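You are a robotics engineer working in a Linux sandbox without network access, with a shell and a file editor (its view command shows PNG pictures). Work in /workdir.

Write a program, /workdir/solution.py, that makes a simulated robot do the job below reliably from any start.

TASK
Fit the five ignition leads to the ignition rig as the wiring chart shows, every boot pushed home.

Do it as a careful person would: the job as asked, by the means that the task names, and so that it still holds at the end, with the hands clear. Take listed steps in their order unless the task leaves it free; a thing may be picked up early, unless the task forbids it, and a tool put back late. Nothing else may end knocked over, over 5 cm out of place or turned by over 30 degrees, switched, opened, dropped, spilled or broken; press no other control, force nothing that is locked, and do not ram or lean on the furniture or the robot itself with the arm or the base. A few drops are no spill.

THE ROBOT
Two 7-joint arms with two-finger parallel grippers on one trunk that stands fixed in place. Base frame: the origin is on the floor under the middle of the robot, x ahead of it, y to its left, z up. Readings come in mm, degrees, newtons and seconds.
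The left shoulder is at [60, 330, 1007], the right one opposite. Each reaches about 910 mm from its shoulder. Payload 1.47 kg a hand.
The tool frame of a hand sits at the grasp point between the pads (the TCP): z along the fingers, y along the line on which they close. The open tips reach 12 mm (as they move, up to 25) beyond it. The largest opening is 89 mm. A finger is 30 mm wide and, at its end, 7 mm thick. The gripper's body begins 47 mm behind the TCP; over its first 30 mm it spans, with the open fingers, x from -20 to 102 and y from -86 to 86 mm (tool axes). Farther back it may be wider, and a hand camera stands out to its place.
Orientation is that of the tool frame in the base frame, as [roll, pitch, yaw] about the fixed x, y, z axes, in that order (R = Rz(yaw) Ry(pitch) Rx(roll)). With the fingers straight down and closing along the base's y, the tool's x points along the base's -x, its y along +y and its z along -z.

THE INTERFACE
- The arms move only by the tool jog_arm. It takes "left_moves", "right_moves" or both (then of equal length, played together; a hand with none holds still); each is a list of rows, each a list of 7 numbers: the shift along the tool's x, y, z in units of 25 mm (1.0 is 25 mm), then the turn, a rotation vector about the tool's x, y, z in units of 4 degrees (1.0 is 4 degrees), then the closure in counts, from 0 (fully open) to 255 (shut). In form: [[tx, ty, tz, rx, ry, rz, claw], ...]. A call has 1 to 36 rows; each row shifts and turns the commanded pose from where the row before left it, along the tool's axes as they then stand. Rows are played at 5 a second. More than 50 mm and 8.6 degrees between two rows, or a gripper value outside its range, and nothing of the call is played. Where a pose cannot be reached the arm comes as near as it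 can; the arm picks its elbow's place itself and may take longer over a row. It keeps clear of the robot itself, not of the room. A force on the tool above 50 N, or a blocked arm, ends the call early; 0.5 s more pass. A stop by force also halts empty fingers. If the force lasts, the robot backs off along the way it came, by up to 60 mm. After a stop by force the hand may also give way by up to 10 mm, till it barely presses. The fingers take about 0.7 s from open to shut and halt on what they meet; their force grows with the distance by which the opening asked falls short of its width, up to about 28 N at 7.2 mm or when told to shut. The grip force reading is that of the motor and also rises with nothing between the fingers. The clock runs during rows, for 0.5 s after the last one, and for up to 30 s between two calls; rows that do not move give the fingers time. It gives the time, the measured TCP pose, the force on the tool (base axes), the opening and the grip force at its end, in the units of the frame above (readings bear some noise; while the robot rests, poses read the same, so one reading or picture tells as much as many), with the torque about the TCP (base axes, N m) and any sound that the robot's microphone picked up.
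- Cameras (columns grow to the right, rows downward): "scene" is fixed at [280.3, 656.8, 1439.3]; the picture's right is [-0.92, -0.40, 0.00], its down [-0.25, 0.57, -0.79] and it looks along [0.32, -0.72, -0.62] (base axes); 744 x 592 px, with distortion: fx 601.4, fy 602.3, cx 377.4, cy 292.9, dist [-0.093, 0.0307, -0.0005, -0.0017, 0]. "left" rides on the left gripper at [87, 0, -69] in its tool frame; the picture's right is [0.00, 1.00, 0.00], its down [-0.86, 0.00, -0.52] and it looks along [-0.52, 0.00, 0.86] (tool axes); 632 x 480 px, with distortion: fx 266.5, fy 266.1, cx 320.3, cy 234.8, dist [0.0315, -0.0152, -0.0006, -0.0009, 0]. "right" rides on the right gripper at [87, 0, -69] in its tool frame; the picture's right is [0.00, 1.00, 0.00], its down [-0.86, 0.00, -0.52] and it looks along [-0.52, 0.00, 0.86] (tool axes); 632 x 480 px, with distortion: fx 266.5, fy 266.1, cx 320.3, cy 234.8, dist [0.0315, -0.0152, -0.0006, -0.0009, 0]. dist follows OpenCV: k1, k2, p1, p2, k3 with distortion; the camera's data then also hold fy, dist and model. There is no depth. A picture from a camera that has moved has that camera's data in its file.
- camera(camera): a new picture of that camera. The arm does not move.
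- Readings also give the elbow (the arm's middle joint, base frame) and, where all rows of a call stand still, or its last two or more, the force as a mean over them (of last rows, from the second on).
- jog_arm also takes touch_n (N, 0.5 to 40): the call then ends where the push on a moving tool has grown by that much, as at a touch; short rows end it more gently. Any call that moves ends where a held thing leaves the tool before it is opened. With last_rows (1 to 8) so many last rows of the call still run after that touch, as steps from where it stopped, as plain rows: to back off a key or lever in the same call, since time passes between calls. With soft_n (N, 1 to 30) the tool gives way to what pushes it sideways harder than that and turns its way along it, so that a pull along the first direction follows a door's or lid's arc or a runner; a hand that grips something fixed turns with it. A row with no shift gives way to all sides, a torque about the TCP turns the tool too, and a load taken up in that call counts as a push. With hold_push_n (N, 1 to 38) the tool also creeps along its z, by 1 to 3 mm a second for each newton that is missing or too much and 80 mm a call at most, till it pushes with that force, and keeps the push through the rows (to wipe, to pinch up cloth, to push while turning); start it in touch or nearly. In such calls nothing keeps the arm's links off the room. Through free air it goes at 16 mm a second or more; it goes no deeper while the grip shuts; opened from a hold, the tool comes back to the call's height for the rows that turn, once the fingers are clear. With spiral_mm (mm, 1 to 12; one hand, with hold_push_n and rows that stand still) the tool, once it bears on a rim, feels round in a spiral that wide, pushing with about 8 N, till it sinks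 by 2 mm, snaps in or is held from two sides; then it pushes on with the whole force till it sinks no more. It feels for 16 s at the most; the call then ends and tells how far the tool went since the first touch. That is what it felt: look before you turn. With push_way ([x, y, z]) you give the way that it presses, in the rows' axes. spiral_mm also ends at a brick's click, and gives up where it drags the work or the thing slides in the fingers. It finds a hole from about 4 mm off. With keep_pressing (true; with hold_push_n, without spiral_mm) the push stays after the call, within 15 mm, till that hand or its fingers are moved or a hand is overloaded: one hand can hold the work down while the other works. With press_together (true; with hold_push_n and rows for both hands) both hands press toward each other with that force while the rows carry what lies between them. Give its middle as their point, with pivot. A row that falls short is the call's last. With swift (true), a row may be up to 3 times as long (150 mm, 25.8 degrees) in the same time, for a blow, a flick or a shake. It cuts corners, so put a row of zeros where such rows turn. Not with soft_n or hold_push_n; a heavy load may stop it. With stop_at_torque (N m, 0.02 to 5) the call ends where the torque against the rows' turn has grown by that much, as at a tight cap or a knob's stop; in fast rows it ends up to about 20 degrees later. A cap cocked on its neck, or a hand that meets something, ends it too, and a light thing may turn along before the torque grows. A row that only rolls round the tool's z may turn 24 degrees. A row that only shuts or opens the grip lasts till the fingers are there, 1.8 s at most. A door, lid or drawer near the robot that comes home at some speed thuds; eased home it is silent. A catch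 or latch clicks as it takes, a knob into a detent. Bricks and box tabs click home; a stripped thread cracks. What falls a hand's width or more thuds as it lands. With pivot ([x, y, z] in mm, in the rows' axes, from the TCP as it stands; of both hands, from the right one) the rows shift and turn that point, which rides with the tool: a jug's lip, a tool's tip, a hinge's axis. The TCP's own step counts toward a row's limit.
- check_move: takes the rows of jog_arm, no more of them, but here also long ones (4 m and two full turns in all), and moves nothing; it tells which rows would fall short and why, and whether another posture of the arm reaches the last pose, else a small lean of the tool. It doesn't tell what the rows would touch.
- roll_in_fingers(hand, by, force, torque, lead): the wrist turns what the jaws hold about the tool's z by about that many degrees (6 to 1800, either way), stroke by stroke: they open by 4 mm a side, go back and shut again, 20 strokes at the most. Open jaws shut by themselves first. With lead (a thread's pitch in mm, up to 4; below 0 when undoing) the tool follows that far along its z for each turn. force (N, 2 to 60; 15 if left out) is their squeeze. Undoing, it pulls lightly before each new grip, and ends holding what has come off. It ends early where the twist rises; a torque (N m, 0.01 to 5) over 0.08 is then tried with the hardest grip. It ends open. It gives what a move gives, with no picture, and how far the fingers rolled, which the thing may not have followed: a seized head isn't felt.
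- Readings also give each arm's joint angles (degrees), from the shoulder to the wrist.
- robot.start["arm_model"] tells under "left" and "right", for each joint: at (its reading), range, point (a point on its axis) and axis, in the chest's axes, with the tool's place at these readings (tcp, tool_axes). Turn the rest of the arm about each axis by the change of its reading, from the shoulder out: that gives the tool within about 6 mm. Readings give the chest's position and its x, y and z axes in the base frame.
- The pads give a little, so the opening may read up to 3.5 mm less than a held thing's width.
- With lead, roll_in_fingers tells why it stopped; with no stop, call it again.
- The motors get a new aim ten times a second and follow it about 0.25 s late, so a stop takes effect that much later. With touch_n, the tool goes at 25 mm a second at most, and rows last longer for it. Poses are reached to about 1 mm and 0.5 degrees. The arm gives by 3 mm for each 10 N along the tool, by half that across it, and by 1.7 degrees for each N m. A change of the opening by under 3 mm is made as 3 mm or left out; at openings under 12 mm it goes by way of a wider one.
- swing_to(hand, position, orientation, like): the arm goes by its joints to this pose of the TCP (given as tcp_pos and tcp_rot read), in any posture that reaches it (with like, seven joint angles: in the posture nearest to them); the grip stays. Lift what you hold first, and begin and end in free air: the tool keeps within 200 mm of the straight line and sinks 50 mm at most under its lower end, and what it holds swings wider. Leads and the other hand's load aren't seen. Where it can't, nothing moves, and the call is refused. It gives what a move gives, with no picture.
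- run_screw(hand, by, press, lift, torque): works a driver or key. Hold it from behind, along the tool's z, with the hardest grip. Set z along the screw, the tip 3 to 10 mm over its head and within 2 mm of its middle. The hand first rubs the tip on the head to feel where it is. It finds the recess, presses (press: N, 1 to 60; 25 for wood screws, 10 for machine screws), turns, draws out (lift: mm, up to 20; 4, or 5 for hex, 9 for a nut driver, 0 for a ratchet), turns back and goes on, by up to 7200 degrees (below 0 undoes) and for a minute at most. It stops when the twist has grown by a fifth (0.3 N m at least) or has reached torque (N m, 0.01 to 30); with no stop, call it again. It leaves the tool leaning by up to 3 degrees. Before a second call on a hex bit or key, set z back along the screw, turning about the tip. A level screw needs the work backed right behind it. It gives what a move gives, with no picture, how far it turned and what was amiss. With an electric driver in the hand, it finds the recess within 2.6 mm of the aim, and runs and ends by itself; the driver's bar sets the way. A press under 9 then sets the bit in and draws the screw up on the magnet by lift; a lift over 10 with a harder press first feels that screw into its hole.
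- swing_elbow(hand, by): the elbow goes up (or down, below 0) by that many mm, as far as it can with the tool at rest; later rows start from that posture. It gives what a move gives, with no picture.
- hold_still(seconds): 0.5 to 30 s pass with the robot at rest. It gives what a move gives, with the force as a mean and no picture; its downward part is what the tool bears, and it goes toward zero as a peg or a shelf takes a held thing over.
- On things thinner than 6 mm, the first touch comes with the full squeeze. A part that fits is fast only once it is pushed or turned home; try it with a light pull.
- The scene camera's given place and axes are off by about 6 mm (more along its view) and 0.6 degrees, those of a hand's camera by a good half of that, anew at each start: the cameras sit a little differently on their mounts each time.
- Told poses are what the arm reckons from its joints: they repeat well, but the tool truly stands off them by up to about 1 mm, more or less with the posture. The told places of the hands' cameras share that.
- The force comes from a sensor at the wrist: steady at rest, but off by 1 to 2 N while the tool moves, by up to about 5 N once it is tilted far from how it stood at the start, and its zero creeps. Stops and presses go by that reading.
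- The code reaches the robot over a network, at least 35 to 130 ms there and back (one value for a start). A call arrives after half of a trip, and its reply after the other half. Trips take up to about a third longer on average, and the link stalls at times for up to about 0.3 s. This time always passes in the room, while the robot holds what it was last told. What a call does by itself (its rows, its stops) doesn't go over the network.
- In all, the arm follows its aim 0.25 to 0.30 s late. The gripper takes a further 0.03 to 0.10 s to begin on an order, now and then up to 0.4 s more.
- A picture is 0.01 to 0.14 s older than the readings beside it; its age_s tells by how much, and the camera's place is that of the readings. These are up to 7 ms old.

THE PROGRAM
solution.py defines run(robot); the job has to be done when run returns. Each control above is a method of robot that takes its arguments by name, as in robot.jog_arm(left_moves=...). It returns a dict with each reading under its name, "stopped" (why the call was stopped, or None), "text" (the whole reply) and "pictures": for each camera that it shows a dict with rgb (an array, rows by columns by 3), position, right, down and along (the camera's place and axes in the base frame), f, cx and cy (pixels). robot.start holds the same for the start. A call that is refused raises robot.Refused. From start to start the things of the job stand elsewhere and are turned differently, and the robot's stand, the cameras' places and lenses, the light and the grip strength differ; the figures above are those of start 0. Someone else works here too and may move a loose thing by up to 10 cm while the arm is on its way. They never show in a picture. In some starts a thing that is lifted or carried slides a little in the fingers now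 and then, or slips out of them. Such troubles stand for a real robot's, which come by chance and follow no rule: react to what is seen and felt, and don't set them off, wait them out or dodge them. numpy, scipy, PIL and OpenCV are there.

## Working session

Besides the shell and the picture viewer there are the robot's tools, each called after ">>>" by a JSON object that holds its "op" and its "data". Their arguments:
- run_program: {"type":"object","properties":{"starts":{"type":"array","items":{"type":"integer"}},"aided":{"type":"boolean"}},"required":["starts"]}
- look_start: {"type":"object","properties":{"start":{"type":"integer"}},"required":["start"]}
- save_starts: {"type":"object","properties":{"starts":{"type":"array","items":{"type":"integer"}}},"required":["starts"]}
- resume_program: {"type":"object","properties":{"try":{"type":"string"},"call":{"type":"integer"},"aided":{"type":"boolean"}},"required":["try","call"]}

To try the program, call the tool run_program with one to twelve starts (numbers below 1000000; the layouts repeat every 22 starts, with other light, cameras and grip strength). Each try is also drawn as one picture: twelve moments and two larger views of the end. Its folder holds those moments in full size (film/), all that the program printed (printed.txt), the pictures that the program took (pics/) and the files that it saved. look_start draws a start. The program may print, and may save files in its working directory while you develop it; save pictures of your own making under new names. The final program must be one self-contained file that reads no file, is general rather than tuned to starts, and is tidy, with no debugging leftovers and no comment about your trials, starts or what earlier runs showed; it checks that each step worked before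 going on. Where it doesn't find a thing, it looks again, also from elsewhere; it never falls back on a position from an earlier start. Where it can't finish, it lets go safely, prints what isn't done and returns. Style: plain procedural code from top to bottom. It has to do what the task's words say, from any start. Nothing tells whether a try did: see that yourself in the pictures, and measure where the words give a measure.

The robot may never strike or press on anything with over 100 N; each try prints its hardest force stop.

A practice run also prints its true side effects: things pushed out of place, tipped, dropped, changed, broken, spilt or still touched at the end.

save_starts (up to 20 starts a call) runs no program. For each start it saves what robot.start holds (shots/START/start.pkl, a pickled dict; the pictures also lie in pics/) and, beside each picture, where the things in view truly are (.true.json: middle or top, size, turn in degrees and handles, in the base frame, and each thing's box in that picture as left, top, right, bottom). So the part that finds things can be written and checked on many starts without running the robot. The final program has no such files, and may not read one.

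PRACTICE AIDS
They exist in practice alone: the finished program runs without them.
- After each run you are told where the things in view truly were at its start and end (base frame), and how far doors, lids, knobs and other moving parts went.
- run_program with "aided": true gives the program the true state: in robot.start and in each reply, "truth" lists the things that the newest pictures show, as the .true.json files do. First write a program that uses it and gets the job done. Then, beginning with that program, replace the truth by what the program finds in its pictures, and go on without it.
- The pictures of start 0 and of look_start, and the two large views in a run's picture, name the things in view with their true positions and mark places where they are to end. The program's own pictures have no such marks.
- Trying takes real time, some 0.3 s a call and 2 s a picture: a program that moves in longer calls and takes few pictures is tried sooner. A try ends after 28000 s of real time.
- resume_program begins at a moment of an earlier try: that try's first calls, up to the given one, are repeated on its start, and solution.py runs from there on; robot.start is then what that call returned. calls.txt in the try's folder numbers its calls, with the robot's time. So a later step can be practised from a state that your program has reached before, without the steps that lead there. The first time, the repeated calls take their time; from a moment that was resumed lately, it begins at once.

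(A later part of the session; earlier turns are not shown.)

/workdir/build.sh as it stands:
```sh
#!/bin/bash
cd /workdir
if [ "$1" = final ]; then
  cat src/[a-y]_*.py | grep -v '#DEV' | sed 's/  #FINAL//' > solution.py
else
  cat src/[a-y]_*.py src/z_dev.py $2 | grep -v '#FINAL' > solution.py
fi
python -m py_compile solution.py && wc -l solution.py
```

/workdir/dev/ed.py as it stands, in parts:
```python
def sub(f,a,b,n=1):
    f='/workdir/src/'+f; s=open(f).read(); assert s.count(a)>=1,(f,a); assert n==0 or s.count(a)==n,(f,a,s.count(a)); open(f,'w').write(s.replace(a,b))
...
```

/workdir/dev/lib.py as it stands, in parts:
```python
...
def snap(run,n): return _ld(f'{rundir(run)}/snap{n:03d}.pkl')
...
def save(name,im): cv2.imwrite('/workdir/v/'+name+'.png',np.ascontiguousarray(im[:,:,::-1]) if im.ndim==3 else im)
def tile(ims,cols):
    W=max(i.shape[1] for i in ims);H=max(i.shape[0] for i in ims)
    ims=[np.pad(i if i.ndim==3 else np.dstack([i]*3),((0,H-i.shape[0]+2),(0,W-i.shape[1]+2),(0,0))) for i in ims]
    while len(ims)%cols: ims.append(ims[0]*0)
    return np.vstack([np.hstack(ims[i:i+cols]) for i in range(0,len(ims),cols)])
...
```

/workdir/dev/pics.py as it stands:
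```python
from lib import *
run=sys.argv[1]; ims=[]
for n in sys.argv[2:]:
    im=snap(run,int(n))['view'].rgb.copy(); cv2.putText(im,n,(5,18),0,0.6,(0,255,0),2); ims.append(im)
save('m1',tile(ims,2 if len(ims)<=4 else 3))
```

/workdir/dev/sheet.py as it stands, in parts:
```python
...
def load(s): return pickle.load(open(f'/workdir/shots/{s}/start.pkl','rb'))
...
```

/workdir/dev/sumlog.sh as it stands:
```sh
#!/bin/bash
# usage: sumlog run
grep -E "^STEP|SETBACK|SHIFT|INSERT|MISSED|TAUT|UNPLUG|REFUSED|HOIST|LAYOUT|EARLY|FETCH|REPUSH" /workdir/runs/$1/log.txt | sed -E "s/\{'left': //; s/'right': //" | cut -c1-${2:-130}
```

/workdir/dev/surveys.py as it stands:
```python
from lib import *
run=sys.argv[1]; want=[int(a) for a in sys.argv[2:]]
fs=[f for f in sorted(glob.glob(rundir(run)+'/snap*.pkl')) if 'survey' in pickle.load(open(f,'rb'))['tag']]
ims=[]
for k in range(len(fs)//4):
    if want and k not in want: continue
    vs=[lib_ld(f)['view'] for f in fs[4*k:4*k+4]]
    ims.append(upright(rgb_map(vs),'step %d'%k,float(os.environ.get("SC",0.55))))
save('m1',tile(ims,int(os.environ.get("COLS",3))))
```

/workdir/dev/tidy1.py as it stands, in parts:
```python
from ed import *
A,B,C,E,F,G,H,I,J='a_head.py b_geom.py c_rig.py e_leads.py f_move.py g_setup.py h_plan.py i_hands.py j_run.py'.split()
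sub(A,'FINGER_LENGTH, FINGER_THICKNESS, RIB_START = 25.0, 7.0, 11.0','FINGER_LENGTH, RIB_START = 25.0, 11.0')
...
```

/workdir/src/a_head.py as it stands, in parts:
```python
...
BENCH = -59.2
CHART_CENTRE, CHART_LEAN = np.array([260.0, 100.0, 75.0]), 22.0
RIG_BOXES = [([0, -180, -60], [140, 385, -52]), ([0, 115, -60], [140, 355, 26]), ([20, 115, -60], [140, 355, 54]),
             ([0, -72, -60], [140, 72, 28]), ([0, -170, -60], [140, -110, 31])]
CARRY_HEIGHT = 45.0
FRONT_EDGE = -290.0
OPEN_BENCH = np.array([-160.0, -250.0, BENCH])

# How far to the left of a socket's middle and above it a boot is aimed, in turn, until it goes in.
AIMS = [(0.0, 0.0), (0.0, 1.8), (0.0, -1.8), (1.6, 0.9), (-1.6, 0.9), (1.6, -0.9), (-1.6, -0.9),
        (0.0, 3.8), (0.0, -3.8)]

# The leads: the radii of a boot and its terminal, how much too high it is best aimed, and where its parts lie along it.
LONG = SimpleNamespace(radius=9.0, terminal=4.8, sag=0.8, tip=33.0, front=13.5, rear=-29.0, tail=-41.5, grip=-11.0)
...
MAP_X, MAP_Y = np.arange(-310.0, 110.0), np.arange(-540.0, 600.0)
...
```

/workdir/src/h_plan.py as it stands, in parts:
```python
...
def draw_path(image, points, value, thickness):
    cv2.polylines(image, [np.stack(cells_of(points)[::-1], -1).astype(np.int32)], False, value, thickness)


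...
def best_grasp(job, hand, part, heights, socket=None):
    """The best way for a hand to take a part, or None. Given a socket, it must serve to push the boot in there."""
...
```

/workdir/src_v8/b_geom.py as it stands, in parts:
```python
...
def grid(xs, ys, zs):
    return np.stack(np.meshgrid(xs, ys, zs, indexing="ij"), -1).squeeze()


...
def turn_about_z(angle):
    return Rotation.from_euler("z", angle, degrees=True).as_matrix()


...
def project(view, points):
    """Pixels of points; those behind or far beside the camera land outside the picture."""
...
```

>>> {"op": "resume_program", "data": {"try": "035_start145", "call": 351}}

```text
start 145: the program ran to its end; ended at 811 s after 182 calls; force stops 0; side effects: none; picture: runs/039_start145/film.png
truly, at the start (base frame, mm): plug lead middle [340.0, 14.0, 744.0]; long boot middle [326.0, 288.0, 748.0], turned 3.0 degrees; short boot middle [349.0, -249.0, 747.0], turned 5.0 degrees; plug lead middle [371.0, 109.0, 744.0]; long boot middle [375.0, 383.0, 748.0], turned -3.0 degrees; short boot middle [386.0, -153.0, 747.0], turned 9.0 degrees; plug lead middle [537.0, 222.0, 746.0]; long boot middle [568.0, 493.0, 748.0], turned -3.0 degrees; short boot middle [478.0, -35.0, 748.0], turned -19.0 degrees; plug lead middle [476.0, 55.0, 744.0]; long boot middle [509.0, 327.0, 748.0], turned -7.0 degrees; short boot middle [439.0, -206.0, 747.0], turned -7.0 degrees; coil lead middle [537.0, 67.0, 745.0]; short boot middle [466.0, 216.0, 749.0], turned 29.0 degrees; short boot middle [562.0, -98.0, 747.0], turned 1.0 degrees
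truly, at the end (base frame, mm): plug lead middle [419.0, 149.0, 771.0]; long boot middle [556.0, 240.0, 798.0], turned -90.0 degrees; short boot middle [560.0, 65.0, 798.0], turned 94.0 degrees; plug lead middle [427.0, 226.0, 779.0]; long boot middle [557.0, 360.0, 798.0], turned -88.0 degrees; short boot middle [559.0, 95.0, 797.0], turned 94.0 degrees; plug lead middle [427.0, 108.0, 773.0]; long boot middle [557.0, 180.0, 798.0], turned -90.0 degrees; short boot middle [560.0, 5.0, 798.0], turned 100.0 degrees; plug lead middle [444.0, 137.0, 767.0]; long boot middle [557.0, 300.0, 798.0], turned -88.0 degrees; short boot middle [559.0, -25.0, 797.0], turned 94.0 degrees; coil lead middle [460.0, 75.0, 748.0]; short boot middle [367.0, 216.0, 748.0], turned 31.0 degrees; short boot middle [547.0, -69.0, 747.0], turned -148.0 degrees; wiring chart middle [858.0, 94.0, 873.0], turned -90.0 degrees
Trying again, as the lead does not lie free.
Trying again, as the lead does not lie free.
Trying again, as the lead does not lie free.
Trying again, as the lead does not lie free.
Trying again, as the lead does not lie free.
Trying again, as the lead does not lie free.
Trying again, as the lead does not lie free.
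Trying again, as the lead does not lie free.
Trying again, as the lead does not lie free.
Trying again, as the lead does not lie free.
Trying again, as the lead does not lie free.
Trying again, as the lead does not lie free.
Giving up too many tries have failed
['1', '2', '3', '4', 'A', 'B', 'C', 'D']
```

```bash
cd /workdir; dev/sumlog.sh 039_start145; sed -n 12,24p runs/039_start145/log.txt | cut -c1-180; grep "hover'" runs/039_start145/log.txt | head -5; cd dev; SC=1.2 COLS=1 python surveys.py 039_start145 0; cp ../v/m1.png ../v/m2.png; python pics.py 039_start145 5 6 11 16
```

```text
STEP blue middle coil 0 t 552.1
   SHIFT 4.0 right blue 8.0 [ -20.  -106.   -51.2] -> [-190.  -450.   -59.2] -97 71
SETBACK the lead does not lie free
STEP blue middle coil 0 t 575.6
   SHIFT 14.0 right blue 8.0 [ -22.  -106.   -51.2] -> [-190.  -450.   -59.2] -97 71
SETBACK the lead does not lie free
STEP blue middle coil 0 t 599.7
   SHIFT 17.7 right blue 3.5 [-112.    58.   -55.7] -> [-115.1   38.2  -59.2] -90 -31
SETBACK the lead does not lie free
STEP blue middle coil 0 t 621.9
   SHIFT 26.7 right blue 3.5 [-112.    52.   -55.7] -> [-115.1   32.2  -59.2] -95 -31
SETBACK the lead does not lie free
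STEP blue middle coil 0 t 642.9
   SHIFT 24.0 right blue 8.0 [ -20.  -106.   -51.2] -> [-190.  -450.   -59.2] -97 71
SETBACK the lead does not lie free
STEP blue middle coil 0 t 666.2
   SHIFT 34.0 right blue 8.0 [ -20.  -106.   -51.2] -> [-190.  -450.   -59.2] -97 71
SETBACK the lead does not lie free
STEP blue middle coil 0 t 689.5
   SHIFT 37.6 right blue 3.5 [-116.    60.   -55.7] -> [-118.8   40.2  -59.2] -85 -31
SETBACK the lead does not lie free
STEP blue middle coil 0 t 711.4
   SHIFT 37.2 right blue 3.5 [-108.    50.   -55.7] -> [-111.4   30.3  -59.2] -95 -31
SETBACK the lead does not lie free
STEP blue middle coil 0 t 732.8
   SHIFT 44.0 right blue 8.0 [ -22.  -106.   -51.2] -> [-190.  -450.   -59.2] -97 71
SETBACK the lead does not lie free
STEP blue middle coil 0 t 756.6
   SHIFT 54.0 right blue 8.0 [ -22.  -106.   -51.2] -> [-190.  -450.   -59.2] -97 71
SETBACK the lead does not lie free
STEP blue middle coil 0 t 780.5
   SHIFT 64.0 right blue 8.0 [ -22.  -106.   -51.2] -> [-190.  -450.   -59.2] -97 71
SETBACK the lead does not lie free
STEP blue middle coil 0 t 805.2
   SHIFT 47.1 right blue 3.5 [-108.    50.   -55.7] -> [-111.4   30.3  -59.2] -95 -31
SETBACK the lead does not lie free
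   OUT {'2': np.float64(-0.5), 'B': np.float64(0.5), '1': np.float64(-1.5), 'C': np.float64(0.75), '4': np.float64(-0.5), 'D': np.float64(2.25), 'A': np.float64(2.0), '3': np.float
STEP blue middle coil 0 t 552.1
   LEAD blue bur 0.0 ('r', [-20.0, -106.0], -54)
   SHIFT 4.0 right blue 8.0 [ -20.  -106.   -51.2] -> [-190.  -450.   -59.2] -97 71
  #12 558.1 aim_at_boot R [ -85.5 -125.8   82.9] [-53.7  -8.1  26.2] F [0.1 0.1 0.1] w 88.7 J [   0    0   30  141   40   18 -135]  
  #13 pic 5 right ['aim_at_boot', 'pick']
  #14 560.1 hover R [ -50.3 -115.8   28.1] [-54.2  -0.2  20.9] F [0.2 0.3 0. ] w 88.7 J [ 11  14  16 135  -1  11 -99]  
  #15 pic 6 right ['hover', 'aim_at_boot']
SETBACK the lead does not lie free
  #16 561.6 withdraw L [-124.6  441.1  190.7] [ 8.  -8.  -0.1] F [-0.2  0.1 -0.2] w 88.4 J [  74  -44  -73  116  -39   90 -159]  
  #17 562.4 swing L [-124.6  441.1  190.7] [ 8.  -8.  -0.1] F [-0.1  0.  -0.2] w 88.4 J [  74  -44  -73  116  -39   90 -159]  
  #18 563.8 withdraw R [ -58.1 -122.3   54.2] [-54.2  -0.2  20.9] F [-0.1  0.4  0. ] w 88.7 J [   9    8   19  136    3   15 -102]  
  #19 566.4 withdraw R [-125.  -240.2  190.5] [-8.3 -7.9 -0.4] F [ 0.2 -0.3 -0.4] w 88.7 J [  -1   -8   16  120    5   75 -158]  
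  #15 pic 6 right ['hover', 'aim_at_boot']
  #31 pic 12 right ['hover', 'aim_at_boot']
  #45 pic 17 right ['hover', 'aim_at_cable']
  #59 pic 22 right ['hover', 'aim_at_cable']
  #75 pic 28 right ['hover', 'aim_at_boot']
```

View /workdir/v/m1.png

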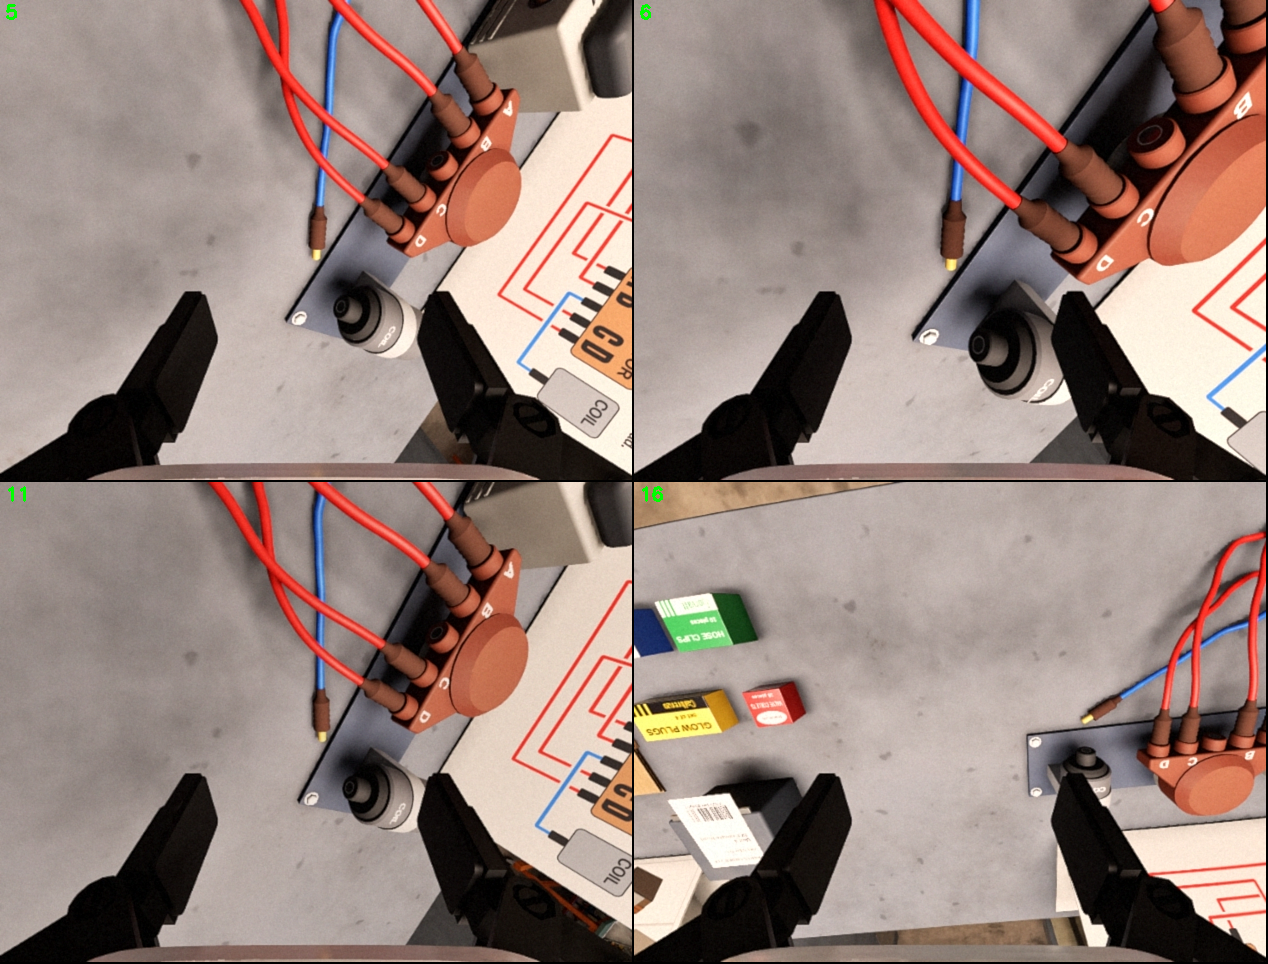

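View /workdir/v/m2.png

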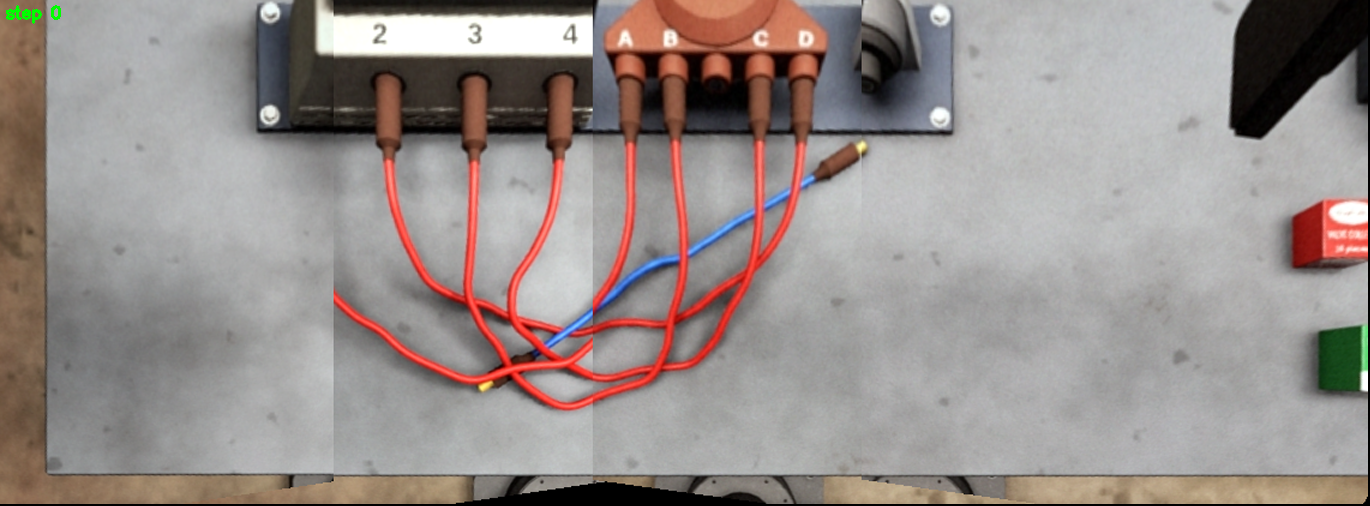

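```bash
cd /workdir/dev; cat > t63.py <<'E'
from lib import *
ims=[]
def circ(x,y,r):
    a=np.radians(np.arange(0,361,10)); return np.stack([np.full(len(a),x),y+r*np.cos(a),r*np.sin(a)],-1)
for n in (5,6,16,3):
    v=snap('039_start145',n)['view']; c=project(v,np.array([15.,-110,0])); S=5 if n!=6 else 3.5
    im=cv2.resize(v.rgb,None,fx=S,fy=S,interpolation=cv2.INTER_CUBIC)
    for x,y,r in eval(sys.argv[1]):
        cv2.polylines(im,[((project(v,circ(x,y,r))+0.5)*S).astype(np.int32)],False,(0,255,0),1)
    x0,y0=int(c[0]*S-350),int(c[1]*S-350); ims.append(im[y0:y0+700,x0:x0+700].copy())
save('m1',tile(ims,2))
E
python t63.py "[(0,-140,9),(16,-140,9),(16,-140,18),(30,-140,28),(0,-60,9.5),(15,-60,9.5)]"
```

```text
(no output)
```

View /workdir/v/m1.png

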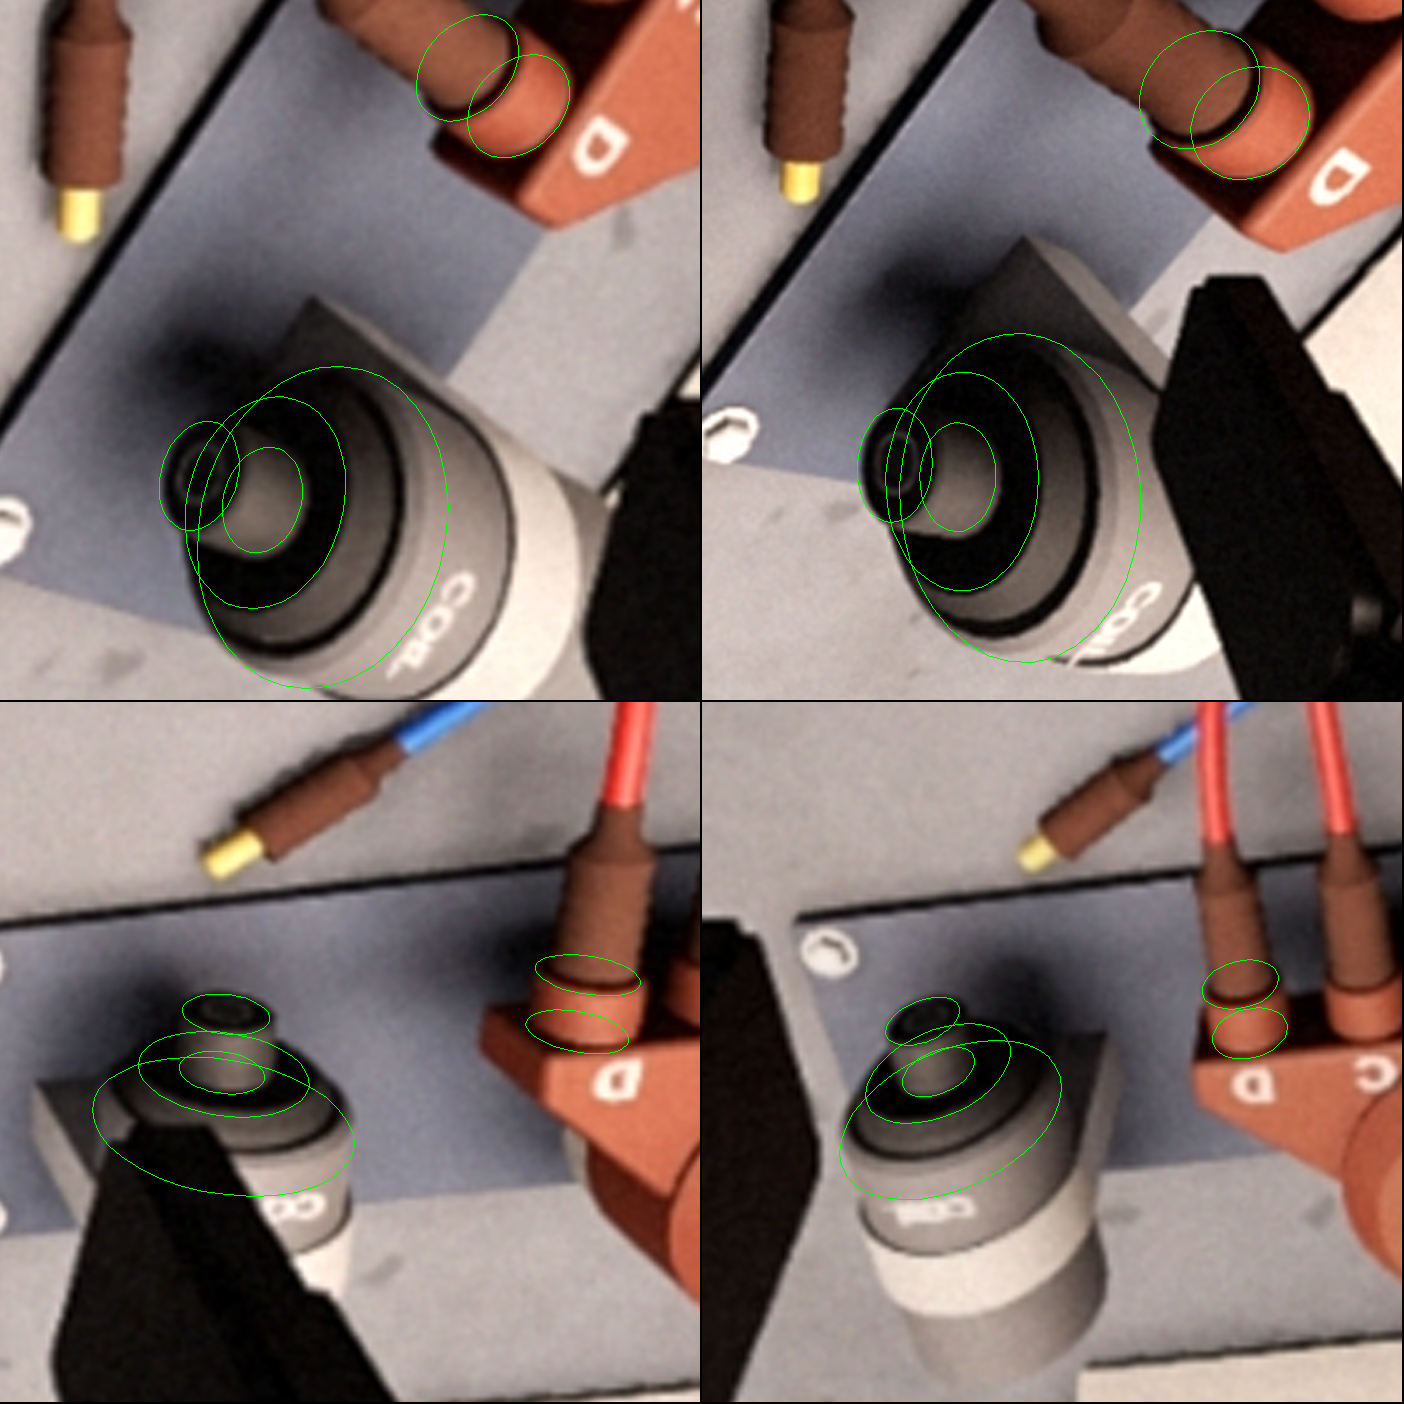

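```bash
cd /workdir/dev; cat lib.py | head -30; cat > t64.py <<'E'
from lib import *
import lib
s=snap('039_start145',5)
job=SimpleNamespace(rig=s['rig'],seated=set('1234ABCD'),failures=[])
H=np.zeros((len(MAP_X),len(MAP_Y)))
draw_path(H,np.array([[-10,-66,0],[-120,-66,0.]]),30.0,8)
g=best_grasp.__globals__
old=list(g['RIG_BOXES'])
coil=[([0,-151,-60],[140,-129,11]),([15,-161,-60],[140,-119,21]),([23,-167,-60],[140,-113,28])]
cap=[([0,-71,-60],[140,71,11]),([14,-76,-60],[140,76,28])]
for name,b in (('old',old),('coil',old[:4]+coil),('both',old[:3]+cap+coil)):
    g['RIG_BOXES']=b; print(name)
    for x in (-12,-20,-28,-36,-44,-52,-60):
        print('%4d'%x,' | '.join(''.join('#' if best_grasp(job,'right',SimpleNamespace(kind=g['SHORT'],centre=np.array([x,y,BENCH+8.]),heading=h,pitch=0.),H) else '.' for y in range(-66,-190,-8)) for h in (-40,-55,-70,-85,-100,-115)))
E
time python t64.py
```

```text
import sys,glob,pickle,os,time
sys.path.insert(0,'/workdir/dev')
import numpy as np,cv2
np.set_printoptions(precision=2,suppress=True,linewidth=170)
for _f in sorted(glob.glob('/workdir/src/[a-y]_*.py')):
    exec(compile(open(_f).read(),_f,'exec'),globals())
def trace(*a,**k): pass
def log(*a): pass
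def log_truth(*a,**k): pass
def rundir(run): return sorted(glob.glob(f'/workdir/runs/{run}'))[-1]
def snap(run,n): return _ld(f'{rundir(run)}/snap{n:03d}.pkl')
def _ld(f):
    r=pickle.load(open(f,'rb')); r['picture']['rgb']=cv2.imdecode(r['picture']['rgb'],1); r['file']=f
    if r['rig'] is None: r['rig']=(np.array([640.,-65,798]),0.)
    if np.ndim(r['rig'][1])==0: r['rig']=(r['rig'][0],turn_about_z(r['rig'][1]))
    v=r['view']=view_of(r['picture'],r['error'],r['rig']); v.shares=colour_shares(v.rgb,bench_colour(v))
    t=r.get('truth'); r['things']=(t['things'] if isinstance(t,dict) else t) or []
    for t in r['things']:
        if 'centre' in t: t['c']=relative(r['rig'],(np.array(t['centre'],float),np.eye(3)))[0]
    return r
def snaps(run,tag=''):
    return [_ld(f) for f in sorted(glob.glob(rundir(run)+'/snap*.pkl')) if tag in pickle.load(open(f,'rb'))['tag']]
def save(name,im): cv2.imwrite('/workdir/v/'+name+'.png',np.ascontiguousarray(im[:,:,::-1]) if im.ndim==3 else im)
def tile(ims,cols):
    W=max(i.shape[1] for i in ims);H=max(i.shape[0] for i in ims)
    ims=[np.pad(i if i.ndim==3 else np.dstack([i]*3),((0,H-i.shape[0]+2),(0,W-i.shape[1]+2),(0,0))) for i in ims]
    while len(ims)%cols: ims.append(ims[0]*0)
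    return np.vstack([np.hstack(ims[i:i+cols]) for i in range(0,len(ims),cols)])
def layout_dir(L):
    return [d for d in sorted(glob.glob(f'/workdir/runs/*_start{44+L}')) if os.path.basename(d)[:3] in ('009','010','011')][0].split('/')[-1]
old
 -12 ....###......... | ................ | ...............# | ...............# | ..............## | ..............##
 -20 ....#######..... | .....##......... | ...............# | ..............## | ..............## | ..............##
 -28 ....############ | .....########### | .....##........# | ..............## | ..##.........### | ...........#####
 -36 ....############ | .....########### | ...############# | ...############# | ..############## | ...#############
 -44 ....############ | ....############ | ...############# | ...############# | ..############## | ...#############
 -52 ...############# | ...############# | ...############# | ..############## | ..############## | ...#############
 -60 ...############# | ...############# | ...############# | ..############## | ..############## | ...#############
coil
 -12 ....#######..### | ......####....## | ......##......## | ...#.###.....### | ............#### | ...........#####
 -20 ....############ | ....############ | ....#####...#### | ...#####....#### | ............#### | ...##......#####
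 -28 ....############ | ....############ | ...############# | ...############# | ..############## | ...#############
 -36 ....############ | ....############ | ...############# | ..############## | ..############## | ...#############
 -44 ....############ | ...############# | ...############# | ..############## | ..############## | ...#############
 -52 ...############# | ...############# | ...############# | ..############## | ..############## | ...#############
 -60 ...############# | ...############# | ...############# | ..############## | ..############## | ...#############
both
 -12 ....#######..### | ....######....## | .....###......## | .....###.....### | ...###......#### | ...........#####
 -20 ....############ | ....############ | ...######...#### | ...#####....#### | ...####.....#### | ...##......#####
 -28 ....############ | ....############ | ...############# | ...############# | ..############## | ...#############
 -36 ....############ | ...############# | ...############# | ..############## | ..############## | ...#############
 -44 ...############# | ...############# | ...############# | ..############## | ..############## | ...#############
 -52 ...############# | ...############# | ...############# | ..############## | ..############## | ...#############
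 -60 ...############# | ...############# | ...############# | ..############## | ..############## | ...#############
real	1m26.080s
user	1m23.960s
sys	0m0.111s
```

```bash
cd /workdir/dev; cat > p_tmp.py <<'E'
from ed import *
sub('a_head.py','''RIG_BOXES = [([0, -180, -60], [140, 385, -52]), ([0, 115, -60], [140, 355, 26]), ([20, 115, -60], [140, 355, 54]),
             ([0, -72, -60], [140, 72, 28]), ([0, -170, -60], [140, -110, 31])]
CARRY_HEIGHT = 45.0
FRONT_EDGE = -290.0
OPEN_BENCH = np.array([-160.0, -250.0, BENCH])
''','''CARRY_HEIGHT = 45.0
FRONT_EDGE = -290.0
OPEN_BENCH = np.array([-160.0, -250.0, BENCH])

# Boxes round the rig's base plate and distributor, its cylinder head, and its coil.
RIG_BOXES = [([0, -180, -60], [140, 385, -52]), ([0, -72, -60], [140, 72, 28]),
             ([0, 115, -60], [140, 355, 26]), ([20, 115, -60], [140, 355, 54]),
             ([0, -151, -60], [15, -129, 11]), ([15, -161, -60], [23, -119, 21]), ([23, -167, -60], [140, -113, 28])]
''')
E
python p_tmp.py; cd ..; ./build.sh dev /tmp/e145.py
```

```text
1678 solution.py
```

>>> {"op": "resume_program", "data": {"try": "035_start145", "call": 351}}

```text
start 145: the program ran to its end; ended at 749 s after 121 calls; force stops 0; side effects: none; picture: runs/040_start145/film.png
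truly, at the start (base frame, mm): plug lead middle [340.0, 14.0, 744.0]; long boot middle [326.0, 288.0, 748.0], turned 3.0 degrees; short boot middle [349.0, -249.0, 747.0], turned 5.0 degrees; plug lead middle [371.0, 109.0, 744.0]; long boot middle [375.0, 383.0, 748.0], turned -3.0 degrees; short boot middle [386.0, -153.0, 747.0], turned 9.0 degrees; plug lead middle [537.0, 222.0, 746.0]; long boot middle [568.0, 493.0, 748.0], turned -3.0 degrees; short boot middle [478.0, -35.0, 748.0], turned -19.0 degrees; plug lead middle [476.0, 55.0, 744.0]; long boot middle [509.0, 327.0, 748.0], turned -7.0 degrees; short boot middle [439.0, -206.0, 747.0], turned -7.0 degrees; coil lead middle [537.0, 67.0, 745.0]; short boot middle [466.0, 216.0, 749.0], turned 29.0 degrees; short boot middle [562.0, -98.0, 747.0], turned 1.0 degrees
truly, at the end (base frame, mm): plug lead middle [419.0, 150.0, 770.0]; long boot middle [556.0, 240.0, 798.0], turned -89.0 degrees; short boot middle [560.0, 65.0, 798.0], turned 92.0 degrees; plug lead middle [427.0, 226.0, 778.0]; long boot middle [557.0, 360.0, 798.0], turned -88.0 degrees; short boot middle [559.0, 95.0, 797.0], turned 94.0 degrees; plug lead middle [427.0, 107.0, 772.0]; long boot middle [557.0, 180.0, 798.0], turned -90.0 degrees; short boot middle [560.0, 5.0, 798.0], turned 100.0 degrees; plug lead middle [445.0, 136.0, 766.0]; long boot middle [557.0, 300.0, 798.0], turned -88.0 degrees; short boot middle [559.0, -25.0, 798.0], turned 91.0 degrees; coil lead middle [471.0, -36.0, 790.0]; short boot middle [560.0, 35.0, 798.0], turned -88.0 degrees; short boot middle [560.0, -105.0, 798.0], turned 94.0 degrees; box of valve collets middle [480.0, -470.0, 756.0], turned -90.0 degrees
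['1', '2', '3', '4', 'A', 'B', 'C', 'D', 'coil', 'middle']
```

```bash
cd /workdir; dev/sumlog.sh 040_start145; sed -n 13,34p runs/040_start145/log.txt | cut -c1-180; cat dev/t60.py
```

```text
STEP blue middle coil 0 t 552.1
   SHIFT 4.0 right blue 8.0 [ -20.  -106.   -51.2] -> [-190.  -450.   -59.2] -97 71
STEP blue middle coil 0 t 614.7
   INSERT middle 0.0 0.0 [1.7 0.3 0. ] [-3.7 -0.4  1.5]
STEP blue middle coil 1 t 686.2
   INSERT coil 0.0 0.0 [-0.3  0.1 -0.7] [-3.2  0.4 -0.4]
STEP blue middle coil 0 t 552.1
   LEAD blue bur 0.0 ('r', [-20.0, -106.0], -54)
   SHIFT 4.0 right blue 8.0 [ -20.  -106.   -51.2] -> [-190.  -450.   -59.2] -97 71
  #12 558.1 aim_at_boot R [ -85.4 -126.3   83.1] [-53.9  -8.   25.9] F [ 0.1 -0.   0. ] w 88.7 J [  -1    0   30  141   39   18 -134]  
  #13 pic 5 right ['aim_at_boot', 'pick']
  #14 560.2 hover R [ -50.2 -115.9   27.6] [-54.3   0.2  21.2] F [ 0.2 -0.  -0.1] w 88.7 J [ 13  14  15 135  -2  10 -98]  
  #15 pic 6 right ['hover', 'aim_at_boot']
   GRASP right 8.0 along -1.0 turn 0.0 lean 0.0 roll 21.0 depth 0.4
  #16 562.5 close_on R [ -35.6 -113.9   -1.6] [-54.5  -0.2  20.8] F [ 0.2 -0.1  0.2] w 22.8 J [ 14  20  13 132  -4   8 -97]  
  #17 566.0 close_on R [ -27.5 -107.9  -27.2] [-54.5  -0.2  21.3] F [ 0.2 -0.   0.2] w 22.8 J [ 16  25  11 130  -6   4 -96] row 12 (right hand): the force on the tool changed by as
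  #18 566.8 close_on R [ -27.7 -109.1  -26.8] [-54.5  -0.2  21.3] F [ 0.2 -0.   0.2] w 22.8 J [ 16  25  11 130  -5   4 -96]  
  #19 568.1 set_opening R [ -27.7 -109.   -26.7] [-54.5  -0.2  21.4] F [0.1 0.1 0.1] w 16.0 J [ 16  25  11 130  -5   4 -96]  
  #20 574.1 carry_to R [ -28.4 -108.5   95.2] [-54.3  -0.   21.2] F [-0.2 -1.1 -1.7] w 15.3 J [   9    9   19  128    1   23 -100]  
  #21 581.9 carry_to R [-108.2 -263.2   95.2] [-76.2   0.1  10.7] F [ 0.4  0.3 -0.3] w 15.3 J [  2 -11  12 145   4  35 -93]  
  #22 589.5 carry_to R [-186.7 -413.5   94.7] [-96.9  -0.1   0.4] F [ 0.2  0.3 -0.2] w 15.0 J [ -9 -22   0 152   0  50 -92]  
  #23 594.9 carry_to R [-190.9 -449.1   -5.4] [-96.9  -0.2  -0.1] F [0.2 0.3 0.6] w 15.0 J [-11  -6  -4 157   0  28 -98]  
  #24 596.4 lay_down R [-190.3 -450.1  -13.7] [-96.9  -0.3  -0.1] F [-0.  -1.   2.8] w 15.0 J [-11  -4  -4 157   0  27 -98] row 5 (right hand): the force on the tool changed by as 
  #25 597.6 set_opening R [-191.3 -449.3  -14.3] [-96.9  -0.3  -0.1] F [ 0.7  0.1 -0.2] w 19.7 J [-11  -4  -4 157   0  26 -98]  
  #26 598.4 withdraw L [-124.3  440.1  190.2] [ 8.  -8.2 -0.2] F [-0.4  0.4 -0.3] w 88.4 J [  74  -44  -73  115  -39   90 -159]  
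  #27 599.2 swing L [-124.2  440.4  190.2] [ 8.1 -8.1 -0.1] F [-0.6  0.4 -0.2] w 88.4 J [  74  -44  -73  115  -39   90 -159]  
  #28 600.6 withdraw R [-191.3 -448.9   13.5] [-96.9  -0.3  -0.1] F [ 0.2 -0.1  0. ] w 19.7 J [-11  -9  -4 157  -1  33 -98]  
  #29 602.0 withdraw R [-190.5 -449.2   60.1] [-96.9  -0.3   0. ] F [ 0.4  0.1 -0.3] w 19.7 J [-11 -17  -4 154  -1  43 -97]  
# colour of short boots on all saved surveys: old rule against new ones
from lib import *
out=[]
for d in sorted(glob.glob('/workdir/runs/0*')):
    if int(os.path.basename(d)[:3])<20: continue
    fs=[f for f in sorted(glob.glob(d+'/snap*.pkl')) if 'survey' in pickle.load(open(f,'rb'))['tag']]
    for k in range(len(fs)//4):
        ss=[lib_ld(f) for f in fs[4*k:4*k+4]]
        shares=bench_map([s['view'] for s in ss]); seated=ss[0]['seated']
        boots=[b for b in find_boots(shares) if not (b.centre[0] > -50.0 and abs(direction(b.heading)[0]) > 0.85 and any(abs(b.centre[1] - SOCKETS[s]) < 35.0 for s in seated))]
        im=rgb_map([s['view'] for s in ss])
        for b in boots:
            if b.kind==SHORT:
                P=b.centre+grid(np.arange(-110.,30),np.arange(-45.,46),[0.])@turn_about_z(b.heading).T
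                out.append(dict(run=os.path.basename(d),k=k,c=b.centre,old=b.colour,seated=seated,sh=shares[cells_of(P)][...,2:4].astype(np.float16),im=im[cells_of(P)]))
pickle.dump(out,open('t60.pkl','wb')); print(len(out))
```

```bash
cd /workdir/dev; cat > t65.py <<'E'
from lib import *
D=pickle.load(open('t60.pkl','rb'))
def mean(sh,h,al,ac):
    o=grid(al,ac,[0.]).reshape(-1,3); p=o@turn_about_z(h).T+[79,45,0]
    return sh[np.rint(p[:,0]).astype(int),np.rint(p[:,1]).astype(int)].astype(float).mean(0)
def rule(d,far,spread):
    return np.max([mean(d['sh'],h,-np.arange(2.,far),[-1.,1.]) for h in np.arange(-spread,spread+1,5.)],0)
res={}
for name,far,sp in (('old',26,0),('a',45,20),('b',60,20),('c',75,25)):
    res[name]=np.array([rule(d,far,sp) for d in D])
    m=res[name][:,0]-res[name][:,1]
    print(name,'blue',(m<0).sum(),'close',(np.abs(m)<0.15).sum(),(np.abs(m)<0.3).sum())
M=np.array([res[n][:,0]-res[n][:,1] for n in res]).T
idx=[i for i in range(len(D)) if len(set(M[i]<0))>1 or np.abs(M[i,2])<0.2]
seen=set(); ims=[]
for i in idx:
    d=D[i]; key=(d['run'],tuple((d['c'][:2]/8).round()))
    if key in seen: continue
    seen.add(key)
    im=cv2.resize(np.ascontiguousarray(d['im'][::-1,::-1]),None,fx=2,fy=2)
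    cv2.putText(im,d['run'][:3]+'_'+d['run'][9:]+' k%d'%d['k'],(2,12),0,0.4,(0,0,0),1)
    cv2.putText(im,' '.join('%.1f'%x for x in M[i]),(2,28),0,0.45,(0,0,0),1); ims.append(im)
print(len(ims)); save('m1',tile(ims[:40],8))
E
python t65.py
```

```text
old blue 1012 close 16 68
a blue 1010 close 15 51
b blue 1009 close 19 53
c blue 1004 close 28 48
27
```

View /workdir/v/m1.png

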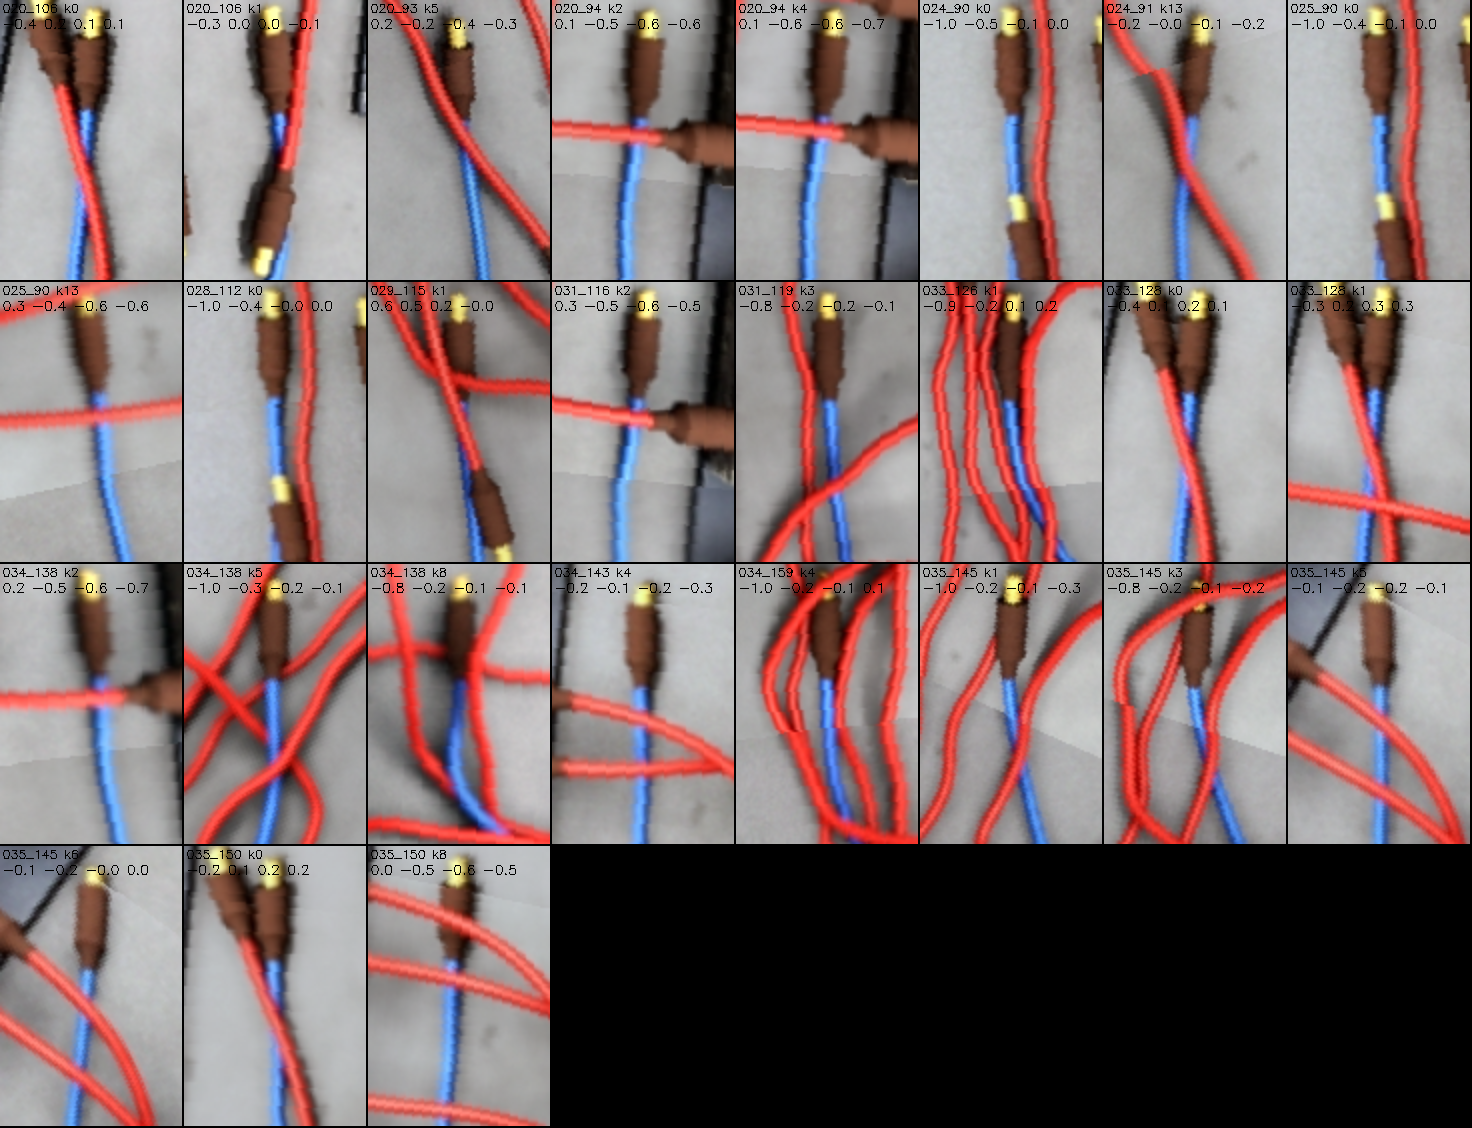

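```bash
cd /workdir/dev; cat > t66.py <<'E'
exec(open('t65.py').read().split('res={}')[0])
R=np.array([[mean(d['sh'],0.,-np.arange(a,b),[-1.,1.]) for a,b in ((2.,26),(1.,10),(2.,45))] for d in D])
F=R[...,1]/(R.sum(-1)+1e-6)
idx=[i for i in np.argsort(F[:,0]) if F[i].max()>0.04 and F[i,0]<0.6]
seen=set(); ims=[]
for i in idx:
    d=D[i]; key=(d['run'],tuple((d['c'][:2]/8).round()))
    if key in seen: continue
    seen.add(key)
    im=cv2.resize(np.ascontiguousarray(d['im'][::-1,::-1]),None,fx=2,fy=2)
    cv2.putText(im,d['run'][:3]+'_'+d['run'][9:]+' k%d'%d['k'],(2,12),0,0.4,(0,0,0),1)
    cv2.putText(im,' '.join('%.2f'%x for x in F[i]),(2,270),0,0.55,(0,0,0),2); ims.append(im)
print(len(ims)); save('m1',tile(ims[:40],8))
E
python t66.py
```

```text
20
```

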